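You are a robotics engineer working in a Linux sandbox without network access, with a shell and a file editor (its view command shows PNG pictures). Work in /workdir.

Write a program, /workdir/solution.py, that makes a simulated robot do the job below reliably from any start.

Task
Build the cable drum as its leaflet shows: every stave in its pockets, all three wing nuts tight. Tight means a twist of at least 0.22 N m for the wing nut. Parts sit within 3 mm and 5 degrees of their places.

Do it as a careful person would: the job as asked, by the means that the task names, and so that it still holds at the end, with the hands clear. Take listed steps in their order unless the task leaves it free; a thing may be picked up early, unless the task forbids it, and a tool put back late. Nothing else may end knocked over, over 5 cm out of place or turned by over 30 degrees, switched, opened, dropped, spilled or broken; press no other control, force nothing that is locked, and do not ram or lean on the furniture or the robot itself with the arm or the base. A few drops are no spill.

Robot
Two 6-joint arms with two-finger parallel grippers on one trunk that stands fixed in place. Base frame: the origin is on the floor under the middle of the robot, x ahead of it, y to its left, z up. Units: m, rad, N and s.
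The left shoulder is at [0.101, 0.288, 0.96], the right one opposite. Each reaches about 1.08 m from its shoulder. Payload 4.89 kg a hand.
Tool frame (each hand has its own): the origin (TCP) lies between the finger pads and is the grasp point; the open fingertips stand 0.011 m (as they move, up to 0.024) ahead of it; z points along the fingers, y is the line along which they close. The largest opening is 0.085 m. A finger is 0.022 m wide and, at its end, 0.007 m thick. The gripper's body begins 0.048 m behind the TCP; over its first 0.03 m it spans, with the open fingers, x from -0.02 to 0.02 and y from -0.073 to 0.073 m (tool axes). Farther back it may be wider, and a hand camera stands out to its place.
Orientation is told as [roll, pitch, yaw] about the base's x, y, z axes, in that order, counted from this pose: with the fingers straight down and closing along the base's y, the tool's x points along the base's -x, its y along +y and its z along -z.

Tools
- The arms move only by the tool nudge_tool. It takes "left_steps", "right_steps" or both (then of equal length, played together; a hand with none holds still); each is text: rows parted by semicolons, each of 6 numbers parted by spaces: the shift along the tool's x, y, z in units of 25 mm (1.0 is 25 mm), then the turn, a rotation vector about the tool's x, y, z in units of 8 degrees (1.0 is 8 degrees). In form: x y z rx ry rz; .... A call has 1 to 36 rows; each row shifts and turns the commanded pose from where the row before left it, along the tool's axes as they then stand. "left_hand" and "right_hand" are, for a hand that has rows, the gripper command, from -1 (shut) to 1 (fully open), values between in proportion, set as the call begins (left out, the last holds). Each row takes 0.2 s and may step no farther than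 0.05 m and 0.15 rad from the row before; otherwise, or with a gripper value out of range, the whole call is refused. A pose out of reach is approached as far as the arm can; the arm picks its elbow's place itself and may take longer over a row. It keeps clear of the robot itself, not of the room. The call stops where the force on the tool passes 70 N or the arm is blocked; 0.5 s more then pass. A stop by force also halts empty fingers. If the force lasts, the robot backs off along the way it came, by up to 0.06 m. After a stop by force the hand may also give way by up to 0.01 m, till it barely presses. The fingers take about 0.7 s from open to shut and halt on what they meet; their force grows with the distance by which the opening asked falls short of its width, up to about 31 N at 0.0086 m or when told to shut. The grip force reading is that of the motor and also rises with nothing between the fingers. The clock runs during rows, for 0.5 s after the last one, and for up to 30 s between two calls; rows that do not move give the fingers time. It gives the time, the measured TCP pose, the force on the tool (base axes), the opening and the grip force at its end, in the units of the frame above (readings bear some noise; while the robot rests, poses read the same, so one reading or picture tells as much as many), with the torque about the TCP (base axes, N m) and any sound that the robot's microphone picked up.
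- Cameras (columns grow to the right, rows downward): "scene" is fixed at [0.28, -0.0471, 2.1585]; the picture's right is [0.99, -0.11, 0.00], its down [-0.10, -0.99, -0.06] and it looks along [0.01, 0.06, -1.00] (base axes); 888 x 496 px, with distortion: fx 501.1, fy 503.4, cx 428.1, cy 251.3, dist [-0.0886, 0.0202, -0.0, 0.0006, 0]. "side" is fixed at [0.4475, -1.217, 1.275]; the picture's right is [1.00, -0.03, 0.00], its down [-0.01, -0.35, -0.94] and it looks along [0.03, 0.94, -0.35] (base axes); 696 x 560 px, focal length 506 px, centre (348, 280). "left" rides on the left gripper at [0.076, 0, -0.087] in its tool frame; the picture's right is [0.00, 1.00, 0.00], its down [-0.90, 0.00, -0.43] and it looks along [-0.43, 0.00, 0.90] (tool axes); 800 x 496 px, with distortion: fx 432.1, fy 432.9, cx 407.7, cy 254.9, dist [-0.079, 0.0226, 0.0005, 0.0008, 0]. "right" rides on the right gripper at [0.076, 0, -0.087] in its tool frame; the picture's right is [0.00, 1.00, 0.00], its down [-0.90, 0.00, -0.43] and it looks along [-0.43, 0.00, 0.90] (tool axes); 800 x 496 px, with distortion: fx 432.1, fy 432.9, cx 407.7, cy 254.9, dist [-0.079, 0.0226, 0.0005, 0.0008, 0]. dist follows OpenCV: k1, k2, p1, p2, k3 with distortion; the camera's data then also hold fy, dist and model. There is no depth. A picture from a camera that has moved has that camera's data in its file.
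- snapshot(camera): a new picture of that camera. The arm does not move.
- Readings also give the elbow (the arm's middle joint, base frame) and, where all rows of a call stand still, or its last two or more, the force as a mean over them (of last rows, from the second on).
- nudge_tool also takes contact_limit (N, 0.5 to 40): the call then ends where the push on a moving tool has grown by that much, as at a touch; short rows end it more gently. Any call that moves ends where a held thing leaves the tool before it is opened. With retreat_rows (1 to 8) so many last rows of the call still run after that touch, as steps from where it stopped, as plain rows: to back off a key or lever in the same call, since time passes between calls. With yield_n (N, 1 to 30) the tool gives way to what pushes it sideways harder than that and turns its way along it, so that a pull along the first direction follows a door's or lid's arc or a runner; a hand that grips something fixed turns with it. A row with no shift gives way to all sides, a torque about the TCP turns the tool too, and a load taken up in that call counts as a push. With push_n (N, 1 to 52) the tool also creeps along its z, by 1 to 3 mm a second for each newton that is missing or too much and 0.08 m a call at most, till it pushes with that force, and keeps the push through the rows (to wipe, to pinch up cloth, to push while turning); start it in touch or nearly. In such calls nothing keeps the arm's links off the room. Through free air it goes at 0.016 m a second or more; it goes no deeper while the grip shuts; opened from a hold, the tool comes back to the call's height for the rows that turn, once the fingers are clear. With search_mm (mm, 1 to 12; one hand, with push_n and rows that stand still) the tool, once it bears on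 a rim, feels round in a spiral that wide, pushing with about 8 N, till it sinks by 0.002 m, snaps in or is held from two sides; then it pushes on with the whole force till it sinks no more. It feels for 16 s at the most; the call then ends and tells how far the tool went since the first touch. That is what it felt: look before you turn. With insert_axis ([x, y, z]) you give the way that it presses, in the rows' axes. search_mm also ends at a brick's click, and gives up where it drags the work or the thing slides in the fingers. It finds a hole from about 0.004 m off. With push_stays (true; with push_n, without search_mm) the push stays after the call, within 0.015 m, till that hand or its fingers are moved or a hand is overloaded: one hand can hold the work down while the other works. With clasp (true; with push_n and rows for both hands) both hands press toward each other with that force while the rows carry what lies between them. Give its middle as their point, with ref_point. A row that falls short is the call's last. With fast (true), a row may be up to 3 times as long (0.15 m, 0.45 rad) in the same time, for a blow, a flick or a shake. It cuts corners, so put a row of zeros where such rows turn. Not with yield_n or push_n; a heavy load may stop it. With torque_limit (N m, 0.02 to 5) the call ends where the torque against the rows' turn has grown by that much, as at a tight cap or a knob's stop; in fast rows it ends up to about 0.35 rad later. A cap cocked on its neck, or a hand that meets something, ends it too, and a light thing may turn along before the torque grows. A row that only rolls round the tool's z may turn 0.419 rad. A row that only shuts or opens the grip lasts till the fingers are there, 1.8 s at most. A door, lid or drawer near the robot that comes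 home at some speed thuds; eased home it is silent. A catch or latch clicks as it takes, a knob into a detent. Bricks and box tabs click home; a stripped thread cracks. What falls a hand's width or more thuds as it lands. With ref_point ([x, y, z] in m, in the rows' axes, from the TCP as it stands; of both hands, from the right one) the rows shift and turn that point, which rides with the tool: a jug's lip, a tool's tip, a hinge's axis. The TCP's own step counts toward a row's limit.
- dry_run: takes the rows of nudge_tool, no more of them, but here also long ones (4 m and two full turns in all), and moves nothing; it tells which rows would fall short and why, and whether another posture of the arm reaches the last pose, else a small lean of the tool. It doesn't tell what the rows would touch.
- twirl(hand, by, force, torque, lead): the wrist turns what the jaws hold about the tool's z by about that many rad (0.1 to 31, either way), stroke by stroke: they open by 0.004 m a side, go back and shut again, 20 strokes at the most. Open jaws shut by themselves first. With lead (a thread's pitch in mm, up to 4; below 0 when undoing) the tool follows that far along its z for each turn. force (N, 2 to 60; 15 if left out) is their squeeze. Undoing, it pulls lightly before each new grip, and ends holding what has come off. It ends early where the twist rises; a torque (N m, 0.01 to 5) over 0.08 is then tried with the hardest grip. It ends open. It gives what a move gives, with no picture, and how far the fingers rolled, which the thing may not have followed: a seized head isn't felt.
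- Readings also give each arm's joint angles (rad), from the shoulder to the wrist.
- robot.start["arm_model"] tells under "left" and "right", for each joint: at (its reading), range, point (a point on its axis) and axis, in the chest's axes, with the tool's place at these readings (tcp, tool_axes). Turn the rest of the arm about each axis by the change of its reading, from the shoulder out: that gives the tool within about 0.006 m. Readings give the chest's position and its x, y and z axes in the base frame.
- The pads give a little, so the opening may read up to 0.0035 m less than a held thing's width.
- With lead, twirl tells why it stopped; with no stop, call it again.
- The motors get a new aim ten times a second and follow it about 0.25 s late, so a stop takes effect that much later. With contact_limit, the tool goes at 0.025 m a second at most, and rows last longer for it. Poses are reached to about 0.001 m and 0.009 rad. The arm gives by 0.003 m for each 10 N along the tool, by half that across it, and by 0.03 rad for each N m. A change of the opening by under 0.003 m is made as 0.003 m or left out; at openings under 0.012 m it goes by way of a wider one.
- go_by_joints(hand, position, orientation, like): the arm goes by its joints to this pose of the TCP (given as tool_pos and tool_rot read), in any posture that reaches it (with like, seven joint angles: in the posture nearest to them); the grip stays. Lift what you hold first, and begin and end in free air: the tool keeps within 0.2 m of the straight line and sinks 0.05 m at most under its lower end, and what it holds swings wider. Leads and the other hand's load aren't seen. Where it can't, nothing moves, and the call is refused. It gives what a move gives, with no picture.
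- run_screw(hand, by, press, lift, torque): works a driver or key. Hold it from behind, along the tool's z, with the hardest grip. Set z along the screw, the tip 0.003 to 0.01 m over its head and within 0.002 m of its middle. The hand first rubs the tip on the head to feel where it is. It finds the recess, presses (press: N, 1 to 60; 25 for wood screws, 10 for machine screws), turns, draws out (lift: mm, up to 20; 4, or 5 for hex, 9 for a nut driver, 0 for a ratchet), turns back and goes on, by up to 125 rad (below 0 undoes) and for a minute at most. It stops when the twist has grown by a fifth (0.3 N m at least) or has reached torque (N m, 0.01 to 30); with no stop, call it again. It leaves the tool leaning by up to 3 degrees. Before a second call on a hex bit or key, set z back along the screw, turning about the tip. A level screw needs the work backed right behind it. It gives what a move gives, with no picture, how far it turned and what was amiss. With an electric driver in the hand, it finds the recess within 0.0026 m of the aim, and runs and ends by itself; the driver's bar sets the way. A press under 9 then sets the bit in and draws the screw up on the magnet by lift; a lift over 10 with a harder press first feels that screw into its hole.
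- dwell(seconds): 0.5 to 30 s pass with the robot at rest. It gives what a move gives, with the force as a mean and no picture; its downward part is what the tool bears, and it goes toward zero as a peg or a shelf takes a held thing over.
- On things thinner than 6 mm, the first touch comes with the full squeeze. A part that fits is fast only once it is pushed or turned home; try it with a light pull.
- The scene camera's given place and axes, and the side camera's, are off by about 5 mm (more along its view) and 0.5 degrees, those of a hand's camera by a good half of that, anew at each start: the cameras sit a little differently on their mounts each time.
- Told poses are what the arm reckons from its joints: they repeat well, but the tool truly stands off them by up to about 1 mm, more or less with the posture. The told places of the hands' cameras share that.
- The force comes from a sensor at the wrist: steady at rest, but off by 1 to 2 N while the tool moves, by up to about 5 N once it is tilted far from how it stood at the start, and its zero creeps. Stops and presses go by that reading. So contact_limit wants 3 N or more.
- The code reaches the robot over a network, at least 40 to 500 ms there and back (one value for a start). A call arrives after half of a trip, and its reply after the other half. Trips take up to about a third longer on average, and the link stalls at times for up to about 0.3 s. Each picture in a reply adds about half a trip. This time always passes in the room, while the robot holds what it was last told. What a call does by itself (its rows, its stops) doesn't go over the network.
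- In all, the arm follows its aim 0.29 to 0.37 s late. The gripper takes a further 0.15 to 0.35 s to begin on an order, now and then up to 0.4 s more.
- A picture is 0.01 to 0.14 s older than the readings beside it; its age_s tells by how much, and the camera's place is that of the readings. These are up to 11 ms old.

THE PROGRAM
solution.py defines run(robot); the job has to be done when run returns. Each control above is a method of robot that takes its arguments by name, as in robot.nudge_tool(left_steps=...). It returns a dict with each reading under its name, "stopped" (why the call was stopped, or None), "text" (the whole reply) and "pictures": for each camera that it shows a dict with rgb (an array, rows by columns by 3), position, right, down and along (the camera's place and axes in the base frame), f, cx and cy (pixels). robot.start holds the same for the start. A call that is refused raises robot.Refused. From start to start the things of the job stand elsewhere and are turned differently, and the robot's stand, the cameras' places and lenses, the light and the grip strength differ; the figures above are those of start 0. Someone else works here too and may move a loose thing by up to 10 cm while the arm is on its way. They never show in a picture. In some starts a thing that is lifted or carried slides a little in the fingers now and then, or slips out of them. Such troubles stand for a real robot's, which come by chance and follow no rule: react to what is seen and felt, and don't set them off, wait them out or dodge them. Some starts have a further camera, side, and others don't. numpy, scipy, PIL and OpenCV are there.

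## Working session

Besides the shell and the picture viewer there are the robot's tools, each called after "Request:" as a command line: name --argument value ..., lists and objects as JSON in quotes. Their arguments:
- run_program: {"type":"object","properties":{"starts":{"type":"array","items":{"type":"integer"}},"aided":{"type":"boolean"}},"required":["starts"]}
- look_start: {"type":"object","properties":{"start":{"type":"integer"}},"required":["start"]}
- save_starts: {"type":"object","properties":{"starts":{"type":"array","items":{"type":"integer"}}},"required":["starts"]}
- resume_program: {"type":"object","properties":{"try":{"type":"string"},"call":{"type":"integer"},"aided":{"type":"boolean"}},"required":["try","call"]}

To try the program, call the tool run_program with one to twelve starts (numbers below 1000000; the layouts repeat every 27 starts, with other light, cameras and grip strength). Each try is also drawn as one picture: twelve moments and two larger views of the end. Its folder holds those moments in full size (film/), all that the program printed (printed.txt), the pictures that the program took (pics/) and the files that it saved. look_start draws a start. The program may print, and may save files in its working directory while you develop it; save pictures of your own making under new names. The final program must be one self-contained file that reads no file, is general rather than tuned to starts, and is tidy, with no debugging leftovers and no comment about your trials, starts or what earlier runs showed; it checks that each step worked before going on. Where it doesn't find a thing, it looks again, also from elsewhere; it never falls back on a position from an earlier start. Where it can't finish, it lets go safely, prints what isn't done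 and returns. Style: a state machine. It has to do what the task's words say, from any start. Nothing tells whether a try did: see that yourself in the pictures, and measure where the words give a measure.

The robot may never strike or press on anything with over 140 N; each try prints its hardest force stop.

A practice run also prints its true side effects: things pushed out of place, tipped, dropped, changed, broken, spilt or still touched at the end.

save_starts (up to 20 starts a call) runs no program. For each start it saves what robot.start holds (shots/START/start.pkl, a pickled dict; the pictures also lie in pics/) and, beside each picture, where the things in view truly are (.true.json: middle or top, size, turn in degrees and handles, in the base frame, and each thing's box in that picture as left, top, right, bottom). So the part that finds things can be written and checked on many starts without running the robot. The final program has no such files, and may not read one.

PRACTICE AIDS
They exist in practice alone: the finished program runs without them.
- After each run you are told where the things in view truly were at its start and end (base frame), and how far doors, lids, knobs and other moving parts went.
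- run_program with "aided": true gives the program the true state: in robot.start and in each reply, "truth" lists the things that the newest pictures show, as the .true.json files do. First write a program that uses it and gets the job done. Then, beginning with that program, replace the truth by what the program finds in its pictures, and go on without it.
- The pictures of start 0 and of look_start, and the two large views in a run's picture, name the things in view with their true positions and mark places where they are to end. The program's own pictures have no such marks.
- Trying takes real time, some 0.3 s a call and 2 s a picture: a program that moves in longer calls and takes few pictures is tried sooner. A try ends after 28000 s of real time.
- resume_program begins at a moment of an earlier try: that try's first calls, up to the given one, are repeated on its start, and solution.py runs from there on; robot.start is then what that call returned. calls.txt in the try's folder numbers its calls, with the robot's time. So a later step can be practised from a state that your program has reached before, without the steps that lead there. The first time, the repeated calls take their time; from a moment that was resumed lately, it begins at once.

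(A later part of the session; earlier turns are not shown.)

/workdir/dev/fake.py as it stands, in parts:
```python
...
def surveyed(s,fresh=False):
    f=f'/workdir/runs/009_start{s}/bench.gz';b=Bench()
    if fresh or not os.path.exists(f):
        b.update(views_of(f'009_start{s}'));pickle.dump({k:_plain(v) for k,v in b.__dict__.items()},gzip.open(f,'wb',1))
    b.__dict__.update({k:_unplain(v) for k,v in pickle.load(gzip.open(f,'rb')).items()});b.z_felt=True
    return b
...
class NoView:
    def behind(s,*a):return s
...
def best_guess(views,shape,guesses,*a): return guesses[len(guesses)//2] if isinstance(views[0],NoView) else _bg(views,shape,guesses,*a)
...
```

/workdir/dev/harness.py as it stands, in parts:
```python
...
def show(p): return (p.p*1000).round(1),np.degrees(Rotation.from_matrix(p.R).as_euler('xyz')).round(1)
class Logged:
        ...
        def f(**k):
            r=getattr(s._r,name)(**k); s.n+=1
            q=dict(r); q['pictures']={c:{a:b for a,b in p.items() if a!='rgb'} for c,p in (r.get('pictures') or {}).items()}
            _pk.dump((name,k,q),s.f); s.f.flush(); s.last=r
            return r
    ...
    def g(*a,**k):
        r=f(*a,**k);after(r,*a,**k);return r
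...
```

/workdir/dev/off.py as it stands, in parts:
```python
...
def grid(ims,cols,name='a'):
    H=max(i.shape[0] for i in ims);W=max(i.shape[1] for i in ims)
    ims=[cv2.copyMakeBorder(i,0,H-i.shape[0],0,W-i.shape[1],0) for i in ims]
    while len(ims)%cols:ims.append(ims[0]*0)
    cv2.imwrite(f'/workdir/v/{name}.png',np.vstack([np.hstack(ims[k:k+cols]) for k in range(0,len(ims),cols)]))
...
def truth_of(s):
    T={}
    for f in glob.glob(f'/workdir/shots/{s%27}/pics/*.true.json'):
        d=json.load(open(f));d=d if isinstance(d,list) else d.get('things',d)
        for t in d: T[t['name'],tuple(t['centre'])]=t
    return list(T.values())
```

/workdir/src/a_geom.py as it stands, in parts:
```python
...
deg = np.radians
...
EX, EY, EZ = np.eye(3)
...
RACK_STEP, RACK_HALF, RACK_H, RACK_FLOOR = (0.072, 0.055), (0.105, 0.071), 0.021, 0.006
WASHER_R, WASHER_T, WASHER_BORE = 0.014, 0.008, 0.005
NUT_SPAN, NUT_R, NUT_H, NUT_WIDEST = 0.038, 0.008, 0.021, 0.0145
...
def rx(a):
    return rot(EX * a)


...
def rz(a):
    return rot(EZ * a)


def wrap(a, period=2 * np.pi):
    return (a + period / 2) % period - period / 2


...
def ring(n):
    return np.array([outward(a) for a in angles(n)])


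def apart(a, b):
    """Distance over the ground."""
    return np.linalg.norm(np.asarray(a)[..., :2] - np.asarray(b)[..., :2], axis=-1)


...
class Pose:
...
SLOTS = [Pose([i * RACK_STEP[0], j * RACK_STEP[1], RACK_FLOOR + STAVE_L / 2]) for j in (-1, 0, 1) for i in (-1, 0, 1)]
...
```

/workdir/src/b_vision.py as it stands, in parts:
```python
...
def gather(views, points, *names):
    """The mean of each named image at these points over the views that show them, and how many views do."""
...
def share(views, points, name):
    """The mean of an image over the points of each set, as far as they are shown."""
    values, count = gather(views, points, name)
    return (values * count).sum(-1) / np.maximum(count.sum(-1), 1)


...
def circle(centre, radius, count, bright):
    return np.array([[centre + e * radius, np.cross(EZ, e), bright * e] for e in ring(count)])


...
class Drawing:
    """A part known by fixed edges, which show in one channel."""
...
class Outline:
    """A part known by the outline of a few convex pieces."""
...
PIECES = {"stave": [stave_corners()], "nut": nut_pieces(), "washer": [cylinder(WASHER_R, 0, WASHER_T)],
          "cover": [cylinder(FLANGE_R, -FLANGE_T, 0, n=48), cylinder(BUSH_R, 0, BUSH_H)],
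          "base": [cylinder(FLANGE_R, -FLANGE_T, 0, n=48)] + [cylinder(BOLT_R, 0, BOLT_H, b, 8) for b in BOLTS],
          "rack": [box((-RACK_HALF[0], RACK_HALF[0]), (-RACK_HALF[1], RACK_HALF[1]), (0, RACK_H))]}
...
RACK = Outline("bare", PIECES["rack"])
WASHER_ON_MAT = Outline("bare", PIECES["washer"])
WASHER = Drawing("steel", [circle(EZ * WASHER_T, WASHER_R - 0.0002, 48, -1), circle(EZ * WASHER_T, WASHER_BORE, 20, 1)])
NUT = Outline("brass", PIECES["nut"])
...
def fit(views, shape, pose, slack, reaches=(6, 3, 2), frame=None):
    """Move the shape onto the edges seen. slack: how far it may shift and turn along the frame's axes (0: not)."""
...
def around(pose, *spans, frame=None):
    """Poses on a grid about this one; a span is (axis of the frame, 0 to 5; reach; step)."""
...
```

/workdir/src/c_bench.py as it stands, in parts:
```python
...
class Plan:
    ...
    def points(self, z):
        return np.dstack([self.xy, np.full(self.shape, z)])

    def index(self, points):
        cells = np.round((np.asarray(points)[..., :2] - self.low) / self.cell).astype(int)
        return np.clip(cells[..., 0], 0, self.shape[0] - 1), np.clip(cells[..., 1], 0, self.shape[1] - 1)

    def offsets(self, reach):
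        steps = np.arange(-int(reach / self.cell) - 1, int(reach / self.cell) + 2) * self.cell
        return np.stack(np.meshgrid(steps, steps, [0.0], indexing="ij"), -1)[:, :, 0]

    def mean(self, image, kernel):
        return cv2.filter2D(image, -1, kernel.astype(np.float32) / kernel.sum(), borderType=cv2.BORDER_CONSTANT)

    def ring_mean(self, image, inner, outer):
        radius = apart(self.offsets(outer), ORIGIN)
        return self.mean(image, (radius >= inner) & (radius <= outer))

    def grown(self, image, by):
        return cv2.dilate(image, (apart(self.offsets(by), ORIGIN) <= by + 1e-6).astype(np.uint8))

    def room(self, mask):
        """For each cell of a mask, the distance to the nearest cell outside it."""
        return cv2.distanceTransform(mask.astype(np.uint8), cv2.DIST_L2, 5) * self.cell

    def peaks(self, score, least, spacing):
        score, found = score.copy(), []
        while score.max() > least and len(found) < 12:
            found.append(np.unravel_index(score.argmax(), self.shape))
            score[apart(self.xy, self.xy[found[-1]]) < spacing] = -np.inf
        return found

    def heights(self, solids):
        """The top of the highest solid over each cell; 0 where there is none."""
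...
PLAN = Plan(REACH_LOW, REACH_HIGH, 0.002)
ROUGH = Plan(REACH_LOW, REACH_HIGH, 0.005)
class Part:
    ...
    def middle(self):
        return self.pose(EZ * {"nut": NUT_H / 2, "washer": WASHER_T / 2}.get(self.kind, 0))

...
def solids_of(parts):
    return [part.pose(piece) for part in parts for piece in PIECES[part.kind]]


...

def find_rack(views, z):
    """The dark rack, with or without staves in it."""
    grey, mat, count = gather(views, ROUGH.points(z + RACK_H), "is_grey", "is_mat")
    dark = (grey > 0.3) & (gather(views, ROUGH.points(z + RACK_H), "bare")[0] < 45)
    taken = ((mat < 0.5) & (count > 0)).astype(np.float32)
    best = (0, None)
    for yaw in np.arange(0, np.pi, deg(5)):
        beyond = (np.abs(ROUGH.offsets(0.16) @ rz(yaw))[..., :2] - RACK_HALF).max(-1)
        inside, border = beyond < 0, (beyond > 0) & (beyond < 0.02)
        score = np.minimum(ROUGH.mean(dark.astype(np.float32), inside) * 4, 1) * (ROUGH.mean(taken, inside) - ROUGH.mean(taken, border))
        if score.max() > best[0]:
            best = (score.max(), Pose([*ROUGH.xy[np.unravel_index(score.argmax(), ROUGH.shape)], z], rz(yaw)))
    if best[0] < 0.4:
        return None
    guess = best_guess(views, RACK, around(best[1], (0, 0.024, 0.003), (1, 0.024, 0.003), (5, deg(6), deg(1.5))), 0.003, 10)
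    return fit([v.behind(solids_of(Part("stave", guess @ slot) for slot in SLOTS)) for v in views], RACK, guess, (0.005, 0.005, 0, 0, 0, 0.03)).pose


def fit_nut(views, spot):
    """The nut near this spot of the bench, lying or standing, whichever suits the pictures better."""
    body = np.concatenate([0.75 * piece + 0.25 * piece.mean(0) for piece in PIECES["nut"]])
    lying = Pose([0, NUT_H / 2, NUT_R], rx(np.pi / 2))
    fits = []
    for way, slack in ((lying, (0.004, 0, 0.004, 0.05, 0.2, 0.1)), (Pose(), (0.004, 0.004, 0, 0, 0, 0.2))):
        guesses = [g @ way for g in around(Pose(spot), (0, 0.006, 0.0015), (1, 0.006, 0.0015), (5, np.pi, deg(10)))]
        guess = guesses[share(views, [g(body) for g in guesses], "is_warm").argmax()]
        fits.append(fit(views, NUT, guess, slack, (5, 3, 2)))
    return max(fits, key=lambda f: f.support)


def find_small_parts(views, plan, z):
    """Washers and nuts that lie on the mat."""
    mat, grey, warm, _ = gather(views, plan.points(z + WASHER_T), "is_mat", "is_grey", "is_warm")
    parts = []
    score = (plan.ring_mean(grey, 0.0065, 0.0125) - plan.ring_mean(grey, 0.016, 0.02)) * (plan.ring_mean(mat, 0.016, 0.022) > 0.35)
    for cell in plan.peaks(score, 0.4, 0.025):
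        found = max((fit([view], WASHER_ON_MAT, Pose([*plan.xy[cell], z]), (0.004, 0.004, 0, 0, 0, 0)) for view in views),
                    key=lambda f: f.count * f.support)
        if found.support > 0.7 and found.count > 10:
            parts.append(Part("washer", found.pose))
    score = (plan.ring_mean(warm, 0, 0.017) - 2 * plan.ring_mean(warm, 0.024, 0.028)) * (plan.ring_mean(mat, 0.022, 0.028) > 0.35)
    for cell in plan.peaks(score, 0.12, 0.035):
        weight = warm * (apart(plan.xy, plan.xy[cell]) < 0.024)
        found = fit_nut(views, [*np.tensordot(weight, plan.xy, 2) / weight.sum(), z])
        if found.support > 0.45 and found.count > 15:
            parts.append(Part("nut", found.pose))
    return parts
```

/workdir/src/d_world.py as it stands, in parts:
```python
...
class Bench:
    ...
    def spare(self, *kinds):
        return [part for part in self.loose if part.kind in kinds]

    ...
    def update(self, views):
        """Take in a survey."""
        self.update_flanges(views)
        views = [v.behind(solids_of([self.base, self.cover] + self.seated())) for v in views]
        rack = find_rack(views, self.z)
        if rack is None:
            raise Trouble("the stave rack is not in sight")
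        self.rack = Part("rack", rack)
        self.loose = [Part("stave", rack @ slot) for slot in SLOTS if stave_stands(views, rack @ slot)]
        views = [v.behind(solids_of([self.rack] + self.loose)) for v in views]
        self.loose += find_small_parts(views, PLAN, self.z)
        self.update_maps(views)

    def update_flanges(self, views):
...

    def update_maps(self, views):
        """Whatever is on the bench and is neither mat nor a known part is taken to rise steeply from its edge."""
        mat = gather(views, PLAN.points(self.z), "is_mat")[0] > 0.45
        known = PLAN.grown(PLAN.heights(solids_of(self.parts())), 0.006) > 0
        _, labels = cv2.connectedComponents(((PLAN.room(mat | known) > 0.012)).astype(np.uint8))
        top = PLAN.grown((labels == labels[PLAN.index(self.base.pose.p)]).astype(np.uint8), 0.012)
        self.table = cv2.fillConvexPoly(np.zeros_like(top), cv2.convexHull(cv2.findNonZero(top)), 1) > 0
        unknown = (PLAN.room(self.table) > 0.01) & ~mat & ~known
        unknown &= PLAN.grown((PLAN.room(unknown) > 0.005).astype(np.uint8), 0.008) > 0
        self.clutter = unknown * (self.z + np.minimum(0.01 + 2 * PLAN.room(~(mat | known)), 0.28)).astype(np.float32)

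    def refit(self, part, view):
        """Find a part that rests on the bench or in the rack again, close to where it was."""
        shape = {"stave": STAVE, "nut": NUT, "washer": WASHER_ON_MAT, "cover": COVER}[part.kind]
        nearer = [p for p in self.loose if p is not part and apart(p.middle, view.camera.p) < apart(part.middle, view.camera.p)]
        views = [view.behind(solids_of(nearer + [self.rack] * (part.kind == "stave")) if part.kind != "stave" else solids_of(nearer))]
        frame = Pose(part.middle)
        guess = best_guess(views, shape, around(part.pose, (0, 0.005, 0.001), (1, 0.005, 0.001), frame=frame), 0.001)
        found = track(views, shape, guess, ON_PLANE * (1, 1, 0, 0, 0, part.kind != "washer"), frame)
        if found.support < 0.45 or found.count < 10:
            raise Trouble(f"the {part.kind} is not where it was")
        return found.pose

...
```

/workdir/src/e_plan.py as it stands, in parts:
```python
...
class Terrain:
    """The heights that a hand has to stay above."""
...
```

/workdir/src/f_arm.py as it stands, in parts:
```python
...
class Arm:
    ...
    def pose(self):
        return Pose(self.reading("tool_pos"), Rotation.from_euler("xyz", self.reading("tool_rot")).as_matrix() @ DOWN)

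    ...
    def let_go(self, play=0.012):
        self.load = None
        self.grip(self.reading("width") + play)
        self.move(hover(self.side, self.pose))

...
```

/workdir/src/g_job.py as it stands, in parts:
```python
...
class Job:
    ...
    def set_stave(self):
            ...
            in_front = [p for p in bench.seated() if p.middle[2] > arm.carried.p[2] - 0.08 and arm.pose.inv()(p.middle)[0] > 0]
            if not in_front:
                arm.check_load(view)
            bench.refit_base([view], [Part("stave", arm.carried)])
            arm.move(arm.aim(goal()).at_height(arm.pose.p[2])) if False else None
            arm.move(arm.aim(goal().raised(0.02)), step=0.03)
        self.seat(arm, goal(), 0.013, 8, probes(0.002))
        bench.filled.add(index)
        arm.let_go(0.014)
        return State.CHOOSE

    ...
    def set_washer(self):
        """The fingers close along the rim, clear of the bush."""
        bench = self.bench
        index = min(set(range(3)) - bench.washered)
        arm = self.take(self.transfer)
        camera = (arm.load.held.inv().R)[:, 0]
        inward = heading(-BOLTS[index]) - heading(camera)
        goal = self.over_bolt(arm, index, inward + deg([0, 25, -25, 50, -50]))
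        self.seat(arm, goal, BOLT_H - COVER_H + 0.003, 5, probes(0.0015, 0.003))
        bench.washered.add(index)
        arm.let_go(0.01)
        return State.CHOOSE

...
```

View /workdir/v/a.png

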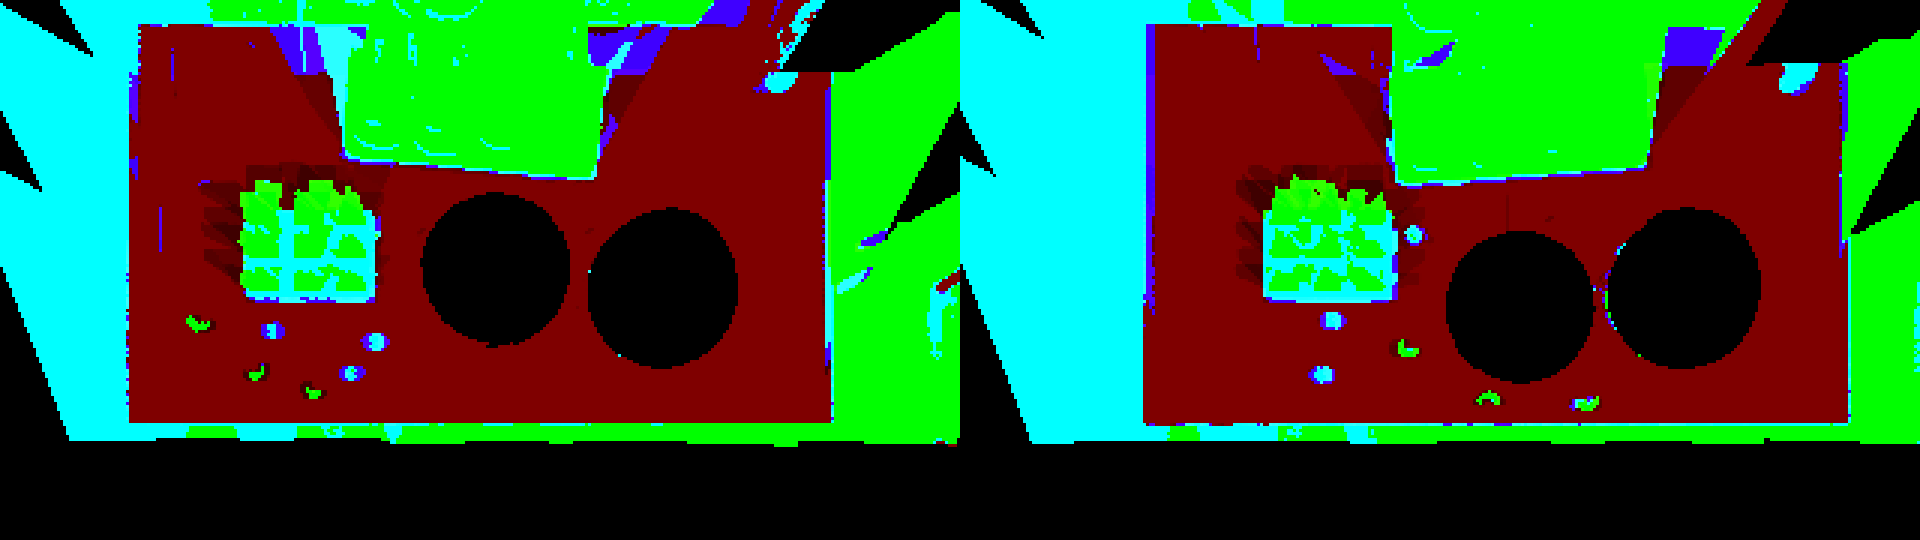

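```bash
cd /workdir && python3 - <<'E'
p='src/b_vision.py';s=open(p).read()
s=s.replace('WASHER_ON_MAT = Outline("bare", PIECES["washer"])','WASHER_ON_MAT = Drawing("bare", [circle(EZ * WASHER_T, WASHER_R - 0.0002, 40, -1)])')
open(p,'w').write(s)
p='src/c_bench.py';s=open(p).read()
old=s[s.index('def find_rack'):s.index('def fit_nut')]
new='''def find_rack(views, z):
    """The dark rack, with or without staves in it."""
    grey, mat, bare, _ = gather(views, ROUGH.points(z + RACK_H), "is_grey", "is_mat", "bare")
    dark = ((grey > 0.3) & (mat < 0.1) & (bare < 45)).astype(np.float32)
    guesses = []
    for yaw in np.arange(0, np.pi, deg(5)):
        beyond = (np.abs(ROUGH.offsets(0.16) @ rz(yaw))[..., :2] - RACK_HALF).max(-1)
        inside, border = beyond < 0, (beyond > 0) & (beyond < 0.02)
        score = np.minimum(2 * ROUGH.mean(dark, inside), 0.8) - 2 * ROUGH.mean(mat, inside) - 2 * ROUGH.mean(dark, border) + ROUGH.mean(mat, border)
        guesses.append((score.max(), Pose([*ROUGH.xy[np.unravel_index(score.argmax(), ROUGH.shape)], z], rz(yaw))))
    fits = []
    for score, guess in sorted(guesses, key=lambda g: -g[0])[:5]:
        guess = best_guess(views, RACK, around(guess, (0, 0.018, 0.003), (1, 0.018, 0.003), (5, deg(4.5), deg(1.5))), 0.003, 10)
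        staves = solids_of(Part("stave", guess @ slot) for slot in SLOTS)
        fits.append(fit([v.behind(staves) for v in views], RACK, guess, (0.005, 0.005, 0, 0, 0, 0.03)))
    best = max(fits, key=lambda f: f.count)
    return best.pose if best.support > 0.3 else None


'''
s=s.replace(old,new)
open(p,'w').write(s)
p='src/g_job.py';s=open(p).read()
s=s.replace("arm.let_go(0.014)","arm.let_go(0.01)")
open(p,'w').write(s)
E
cat > /tmp/t9.py <<'E'
exec(open('/workdir/dev/fake.py').read().split("if __name__")[0])
ims=[]
for s in map(int,sys.argv[1:]):
    t0=time.time();b=surveyed(s,True);print('== start',s,'z',round(b.z,4),'rack',*show(b.rack.pose),[len(b.spare(k)) for k in('stave','washer','nut')],'table',PLAN.xy[b.table].min(0),PLAN.xy[b.table].max(0),round(time.time()-t0))
    T=Terrain(b);im=cv2.applyColorMap(np.clip((T.things-0.73)*2000,0,255).astype(np.uint8),cv2.COLORMAP_JET);im[~b.table]=0;ims.append(im[::-1,::-1][:380,80:720])
grid(ims,3)
E
timeout 570 python3 /tmp/t9.py 1 2 3 4 5 6 7 8 9 10 11 12
```

```text
== start 1 z 0.738 rack [875.36 234.68 738.  ] [ 0.    0.   89.89] [9, 3, 3] table [ 0.59  -0.646] [1.298 0.548] 6
== start 2 z 0.7389 rack [873.95 234.34 738.9 ] [ 0.    0.   90.06] [9, 3, 3] table [ 0.59  -0.646] [1.286 0.548] 6
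== start 3 z 0.741 rack [874.85 233.33 741.  ] [ 0.    0.   89.88] [9, 3, 3] table [ 0.59  -0.644] [1.298 0.548] 6
== start 4 z 0.7396 rack [874.18 235.2  739.62] [ 0.    0.   89.92] [9, 3, 3] table [ 0.59  -0.646] [1.298 0.55 ] 6
== start 5 z 0.7397 rack [875.42 234.79 739.7 ] [ 0.    0.   89.96] [9, 3, 3] table [ 0.59  -0.648] [1.288 0.55 ] 5
== start 6 z 0.7405 rack [874.33 234.8  740.45] [ 0.    0.   90.02] [9, 3, 3] table [ 0.59  -0.644] [1.298 0.548] 6
== start 7 z 0.738 rack [876.18 234.81 738.01] [ 0.    0.   90.01] [9, 4, 3] table [ 0.592 -0.648] [1.29  0.548] 6
== start 8 z 0.7391 rack [875.52 235.25 739.07] [ 0.    0.   90.07] [9, 3, 2] table [ 0.59  -0.648] [1.29 0.55] 6
== start 9 z 0.7396 rack [874.97 234.52 739.58] [ 0.    0.   89.81] [9, 3, 3] table [ 0.59  -0.648] [1.288 0.548] 5
== start 10 z 0.7375 rack [874.84 235.76 737.48] [ 0.    0.   89.96] [9, 3, 3] table [ 0.59  -0.648] [1.288 0.55 ] 6
== start 11 z 0.7387 rack [875.18 334.27 738.72] [ 0.    0.   89.85] [9, 3, 3] table [ 0.59  -0.546] [1.298 0.648] 5
== start 12 z 0.7394 rack [875.28 334.33 739.4 ] [ 0.    0.   89.99] [9, 3, 3] table [ 0.59  -0.548] [1.298 0.648] 6
```

View /workdir/v/a.png

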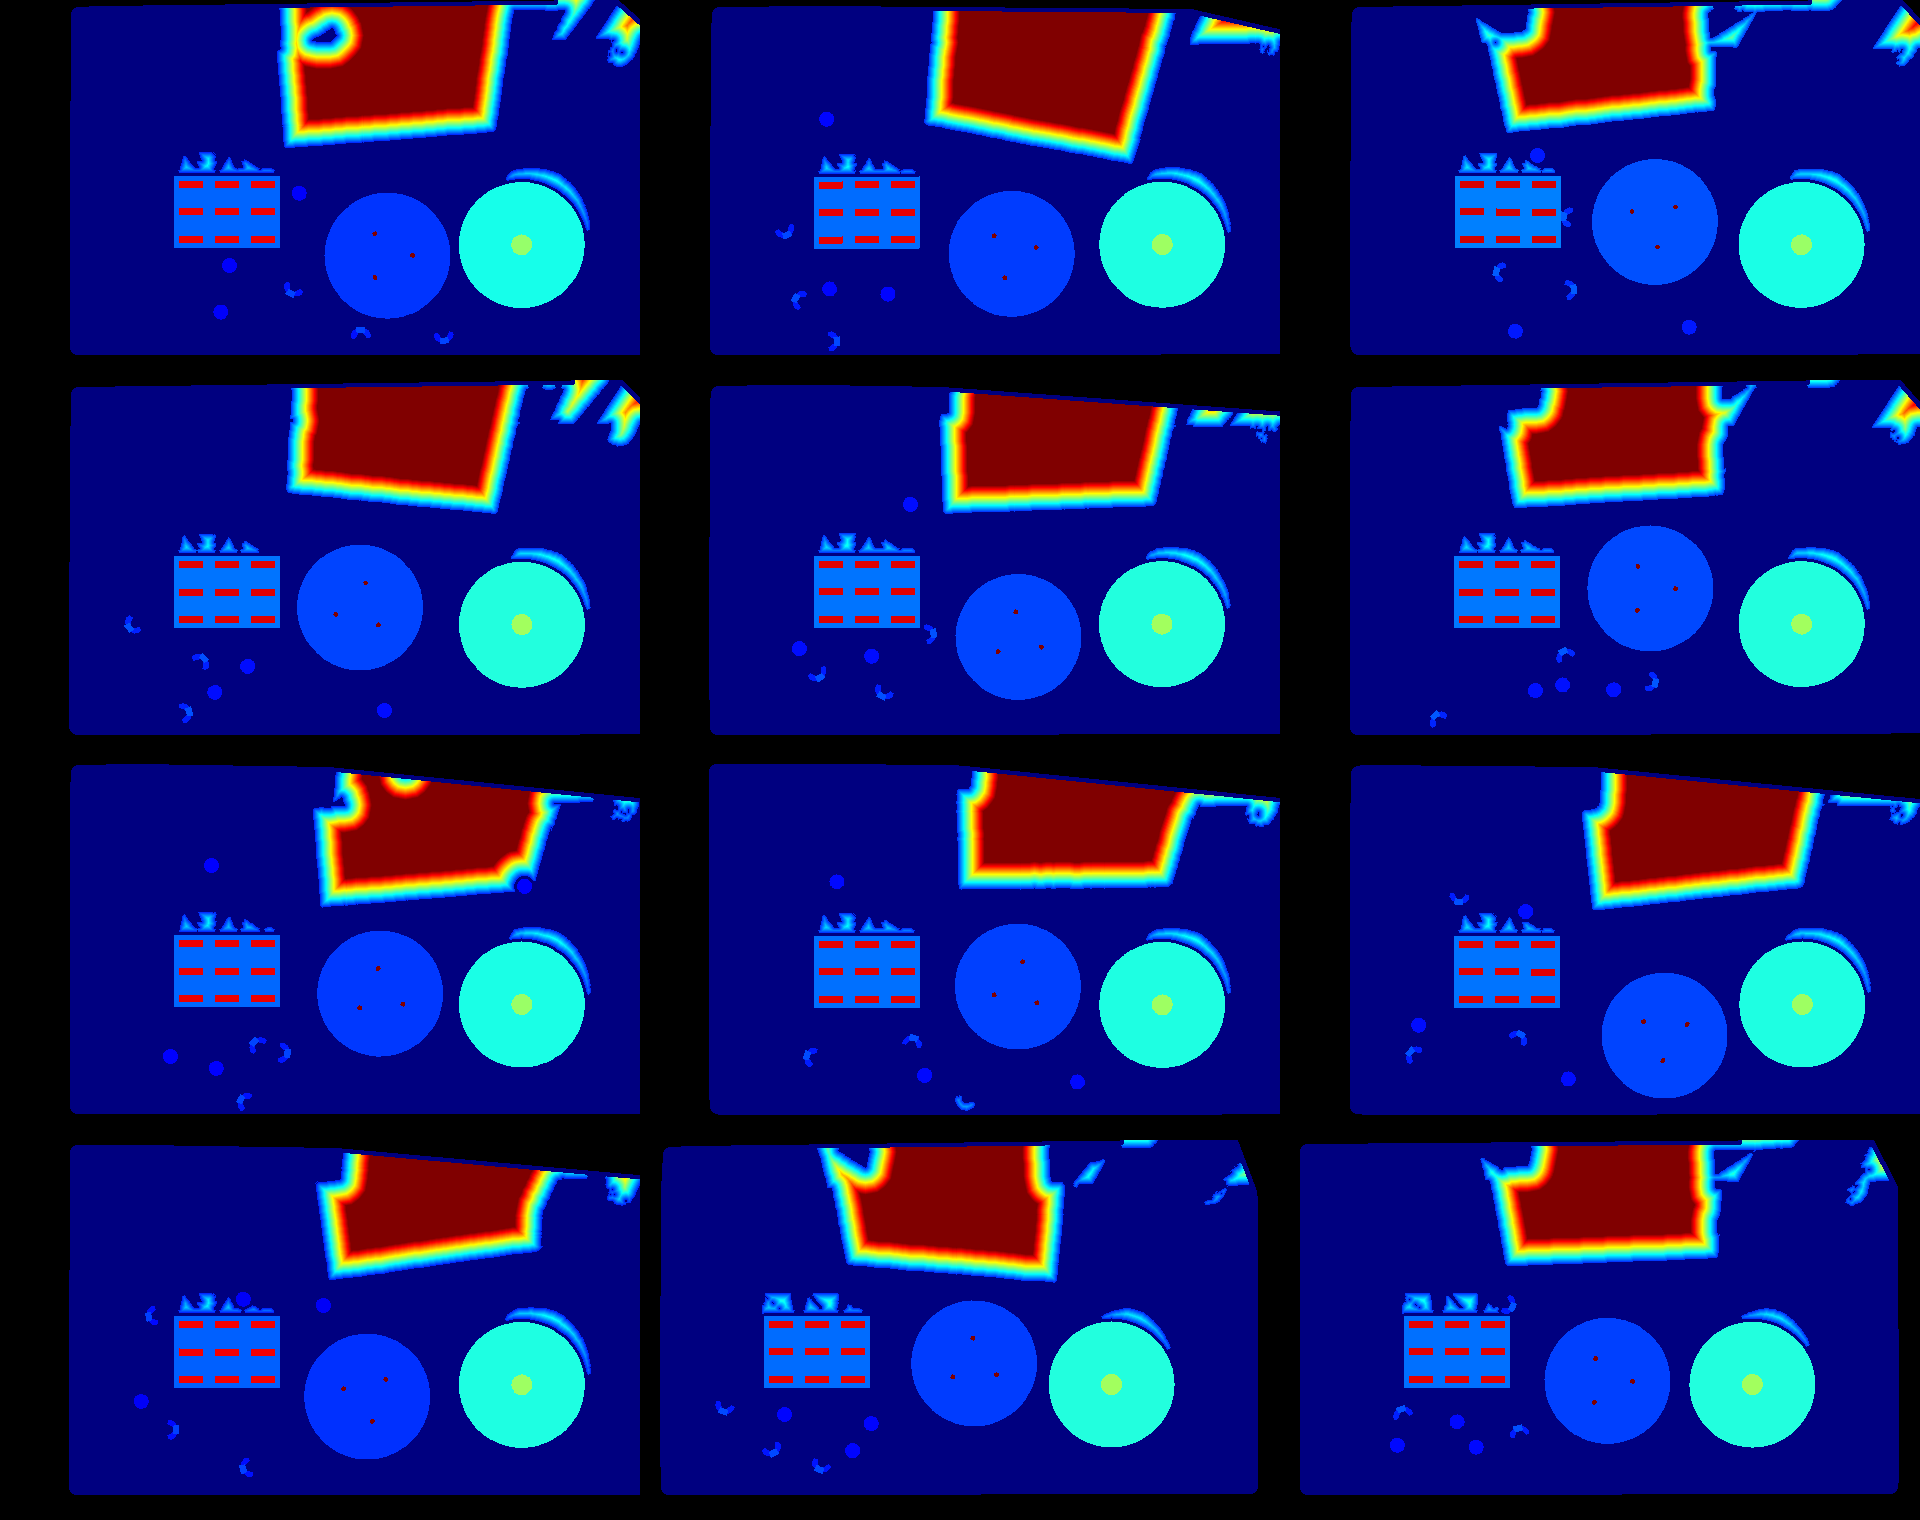

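```bash
cd /workdir && python3 - <<'E'
p='src/c_bench.py';s=open(p).read()
old=s[s.index('def find_small_parts'):]
new='''def find_small_parts(views, table, z):
    """Washers and nuts that lie on the mat."""
    mat, grey, warm, count = gather(views, PLAN.points(z + WASHER_T), "is_mat", "is_grey", "is_warm")
    seen = ((count > 0) & (PLAN.room(table) > 0.006)).astype(np.float32)

    def ring_share(image, inner, outer):
        return PLAN.ring_mean(image * seen, inner, outer) / np.maximum(PLAN.ring_mean(seen, inner, outer), 0.4)

    parts = []
    score = (ring_share(grey, 0.0065, 0.0125) - ring_share(grey, 0.016, 0.02)) * (ring_share(mat, 0.016, 0.022) > 0.6)
    for cell in PLAN.peaks(score, 0.5, 0.025):
        found = max((fit([view], WASHER_ON_MAT, Pose([*PLAN.xy[cell], z]), (0.004, 0.004, 0, 0, 0, 0)) for view in views),
                    key=lambda f: f.count * f.support)
        if found.support > 0.7 and found.count > 12:
            parts.append(Part("washer", found.pose))
    score = (ring_share(warm, 0, 0.017) - 2 * ring_share(warm, 0.024, 0.028)) * (ring_share(mat, 0.022, 0.028) > 0.5)
    for cell in PLAN.peaks(score, 0.12, 0.035):
        weight = warm * seen * (apart(PLAN.xy, PLAN.xy[cell]) < 0.024)
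        found = fit_nut(views, [*np.tensordot(weight, PLAN.xy, 2) / weight.sum(), z])
        if found.support > 0.55 and found.count > 12:
            parts.append(Part("nut", found.pose))
    return parts
'''
s=s.replace(old,new)
old=s[s.index('def fit_nut'):s.index('def find_small_parts')]
new='''def fit_nut(views, spot):
    """The nut near this spot of the bench, lying or standing, whichever suits the pictures better."""
    body = np.concatenate([0.75 * piece + 0.25 * piece.mean(0) for piece in PIECES["nut"]])
    views = sorted((v for v in views if gather([v], spot + ring(8) * 0.02)[0].sum() > 3), key=lambda v: np.linalg.norm(v.camera.p - spot))[:3]
    fits = []
    for attitude in (Pose([0, NUT_H / 2, NUT_R], rx(np.pi / 2)), Pose()):
        guesses = [g @ attitude for g in around(Pose(spot), (0, 0.006, 0.0015), (1, 0.006, 0.0015), (5, np.pi, deg(10)))]
        guess = guesses[share(views, [g(body) for g in guesses], "is_warm").argmax()]
        each = [fit([view], NUT, guess, (0.004, 0.004, 0, 0, 0, 0.2), (5, 3, 2), Pose(spot)) for view in views]
        fits.append((sum(f.count * f.support for f in each), max(each, key=lambda f: f.count * f.support)))
    return max(fits, key=lambda f: f[0])[1]


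'''
s=s.replace(old,new)
s=s.replace("found = fit_nut(views, [*np.tensordot(weight, PLAN.xy, 2) / weight.sum(), z])","found = fit_nut(views, np.array([*np.tensordot(weight, PLAN.xy, 2) / weight.sum(), z]))")
open(p,'w').write(s)
p='src/d_world.py';s=open(p).read()
s=s.replace('''        self.loose += find_small_parts(views, PLAN, self.z)
        self.update_maps(views)
''','''        mat = gather(views, PLAN.points(self.z), "is_mat")[0] > 0.45
        self.update_table(mat)
        self.loose += find_small_parts(views, self.table, self.z)
        self.update_clutter(mat)
''')
old=s[s.index('    def update_maps'):s.index('    def refit(self')]
new='''    def footprints(self):
        return PLAN.grown(PLAN.heights(solids_of(self.parts())), 0.006) > 0

    def update_table(self, mat):
        _, labels = cv2.connectedComponents((PLAN.room(mat | self.footprints()) > 0.012).astype(np.uint8))
        top = PLAN.grown((labels == labels[PLAN.index(self.base.middle)]).astype(np.uint8), 0.012)
        self.table = cv2.fillConvexPoly(np.zeros_like(top), cv2.convexHull(cv2.findNonZero(top)), 1) > 0

    def update_clutter(self, mat):
        """Whatever is on the bench and is neither mat nor a known part is taken to rise steeply from its edge."""
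        strange = ~(mat | self.footprints())
        unknown = strange & (PLAN.room(self.table) > 0.01)
        unknown &= PLAN.grown((PLAN.room(unknown) > 0.005).astype(np.uint8), 0.008) > 0
        self.clutter = unknown * (self.z + np.minimum(0.01 + 2 * PLAN.room(strange), 0.28)).astype(np.float32)

'''
s=s.replace(old,new)
open(p,'w').write(s)
E
cat >> /tmp/t9.py <<'E'
E
python3 - <<'E'
s=open('/tmp/t9.py').read()
s=s.replace("    T=Terrain(b)","""    TT=truth_of(s);o=[]
    for p in b.spare('washer','nut'):
        t=min([t for t in TT if p.kind in t['name']],key=lambda t:apart(t['centre'],p.middle));d=apart(t['centre'],p.middle)
        o.append(f"{p.kind[0]}{'U' if p.kind=='nut' and p.upright else ''} {d*1000:.1f}"+(f" y{np.degrees(wrap(p.pose.yaw-deg(t['yaw']),np.pi)):.0f}" if p.kind=='nut' else '') if d<0.005 else f'{p.kind[0]}{p.middle[:2].round(3)}')
    print('      ',o)
    T=Terrain(b)""")
open('/tmp/t9.py','w').write(s)
E
timeout 570 python3 /tmp/t9.py 1 2 3 4 5 6 7 8 9 10 11 12 | cut -c1-150;  timeout 400 python3 dev/fake.py 1 2 3 4 5 6 7 8 9 10 11 12 | grep -v '^== ' | sed "s/([0-9]*, 'SET_STAVE', 'hit'): array(\[[^]]*\]),*//g"
```

```text
The drum is built.
r:nut(633,-32)t-50>(646,-272)t38U l:nut(717,105)t30>(674,322)t-58U BASE>[722.  -2.] r:COVER l:WASHER l:WASHER l:WASHER r:NUT l:NUT r:nut(623,-199)t-0>(638,-257)t-0L r:nut(648,-256)t-50>(648,-256)t40U r:NUT t 813 real 3 {     }
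The drum is built.
BASE>[724.   0.] r:COVER l:WASHER l:WASHER l:washer(1061,315)t-25>(878,462)t-25U l:WASHER l:nut(616,301)t-50>(648,300)t41U l:NUT l:nut(700,373)t-50>(700,372)t40U l:NUT l:nut(834,397)t-0>(827,392)t0L l:nut(834,400)t30>(834,400)t-61U l:NUT t 829 real 3 {     }
CHOOSE: no nut is in sight and in reach
l:nut(720,107)t-50>(674,284)t39U r:washer(645,-129)t-0>(648,-252)t-0U BASE>[724.   0.] r:COVER l:WASHER r:WASHER l:washer(988,174)t-15>(878,398)t-15U l:WASHER l:NUT l:nut(755,251)t-0>(738,273)t0L l:nut(744,264)t30>(744,264)t-59U l:NUT FAIL t 707 real 4 {     }
The drum is built.
r:washer(638,-80)t-0>(648,-248)t-0U BASE>[726.   4.] r:COVER r:WASHER l:WASHER l:WASHER l:nut(634,316)t-50>(648,316)t40U l:NUT l:nut(738,285)t-50>(738,284)t40U l:NUT l:nut(807,426)t30>(806,426)t-58U l:NUT t 811 real 2 {     }
The drum is built.
l:nut(791,107)t-20>(664,266)t-20L BASE>[722.  -2.] r:COVER l:WASHER l:WASHER l:washer(1050,148)t-35>(878,400)t-35U l:WASHER l:nut(662,276)t30>(662,276)t-59U l:NUT l:nut(672,203)t-0>(653,259)t0L l:nut(662,254)t-50>(662,254)t40U l:NUT l:nut(708,332)t30>(708,332)t-61U l:NUT t 859 real 3 {     }
The drum is built.
l:washer(679,21)t-0>(648,256)t-0U r:nut(695,-57)t-50>(656,-250)t39U l:nut(751,120)t-50>(720,240)t39U l:washer(689,124)t-0>(682,324)t-0U BASE>[726.   4.] r:COVER l:WASHER l:WASHER l:washer(678,178)t-25>(646,256)t-25U l:WASHER r:NUT l:NUT l:nut(623,375)t-50>(648,376)t39U l:NUT t 872 real 3 {     }
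The drum is built.
l:nut(713,119)t-50>(644,314)t38U l:nut(731,176)t-50>(696,202)t38U BASE>[724.   0.] l:stave(931,163)t-0>(752,252)t-0U r:COVER l:WASHER l:WASHER l:washer(1088,266)t-35>(878,400)t-35U l:WASHER l:NUT l:NUT l:nut(618,202)t30>(650,254)t-59U l:NUT t 830 real 3 {     }
CHOOSE: no nut is in sight and in reach
l:nut(738,143)t30>(676,262)t-59U l:washer(668,120)t-0>(648,194)t-0U BASE>[750.  10.] r:COVER l:WASHER r:WASHER l:washer(1055,295)t-25>(878,400)t-25U l:WASHER l:NUT l:nut(706,350)t-50>(706,350)t41U l:NUT FAIL t 687 real 2 {     }
The drum is built.
l:washer(661,112)t-0>(650,252)t-0U BASE>[722.  -2.] r:COVER l:WASHER l:WASHER l:washer(996,197)t-15>(878,400)t-15U l:WASHER l:nut(712,424)t-50>(712,424)t40U l:NUT l:nut(745,210)t-50>(744,262)t39U l:NUT l:nut(1021,331)t30>(829,405)t30L l:nut(838,400)t30>(838,400)t-60U l:NUT t 864 real 3 {     }
CHOOSE: no washer is in sight and in reach
BASE>[724.   0.] r:COVER l:WASHER l:washer(968,42)t-25>(744,264)t-25U l:WASHER FAIL t 345 real 2 {     }
The drum is built.
BASE>[752.  48.] r:COVER l:WASHER l:WASHER l:washer(732,227)t-25>(722,310)t-25U l:WASHER l:nut(645,328)t-50>(648,328)t41U l:NUT l:nut(678,423)t-50>(678,424)t42U l:NUT l:nut(761,521)t30>(762,520)t-61U l:NUT t 794 real 2 {     }
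The drum is built.
l:nut(717,211)t-50>(668,368)t40U BASE>[752.  48.] r:COVER l:WASHER l:WASHER l:WASHER l:NUT l:nut(755,445)t30>(746,450)t-60U l:NUT l:nut(967,229)t-20>(740,302)t-20L l:nut(744,312)t30>(744,312)t-61U l:NUT t 819 real 2 {     }Traceback (most recent call last):
  File "/tmp/t9.py", line 4, in <module>
    t0=time.time();b=surveyed(s,True);print('== start',s,'z',round(b.z,4),'rack',*show(b.rack.pose),[len(b.spare(k)) for k in('stave','washer','nut')],'table',PLAN.xy[b.table].min(0),PLAN.xy[b.table].max(0),round(time.time()-t0))
                     ~~~~~~~~^^^^^^^^
  File "<string>", line 7, in surveyed
  File "/workdir/src/d_world.py", line 53, in update
    self.loose += find_small_parts(views, self.table, self.z)
                  ~~~~~~~~~~~~~~~~^^^^^^^^^^^^^^^^^^^^^^^^^^^
  File "/workdir/src/c_bench.py", line 172, in find_small_parts
    found = fit_nut(views, np.array([*np.tensordot(weight, PLAN.xy, 2) / weight.sum(), z]))
  File "/workdir/src/c_bench.py", line 150, in fit_nut
    fits.append((sum(f.count * f.support for f in each), max(each, key=lambda f: f.count * f.support)))
                                                         ~~~^^^^^^^^^^^^^^^^^^^^^^^^^^^^^^^^^^^^^^^^^
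ValueError: max() iterable argument is empty
```

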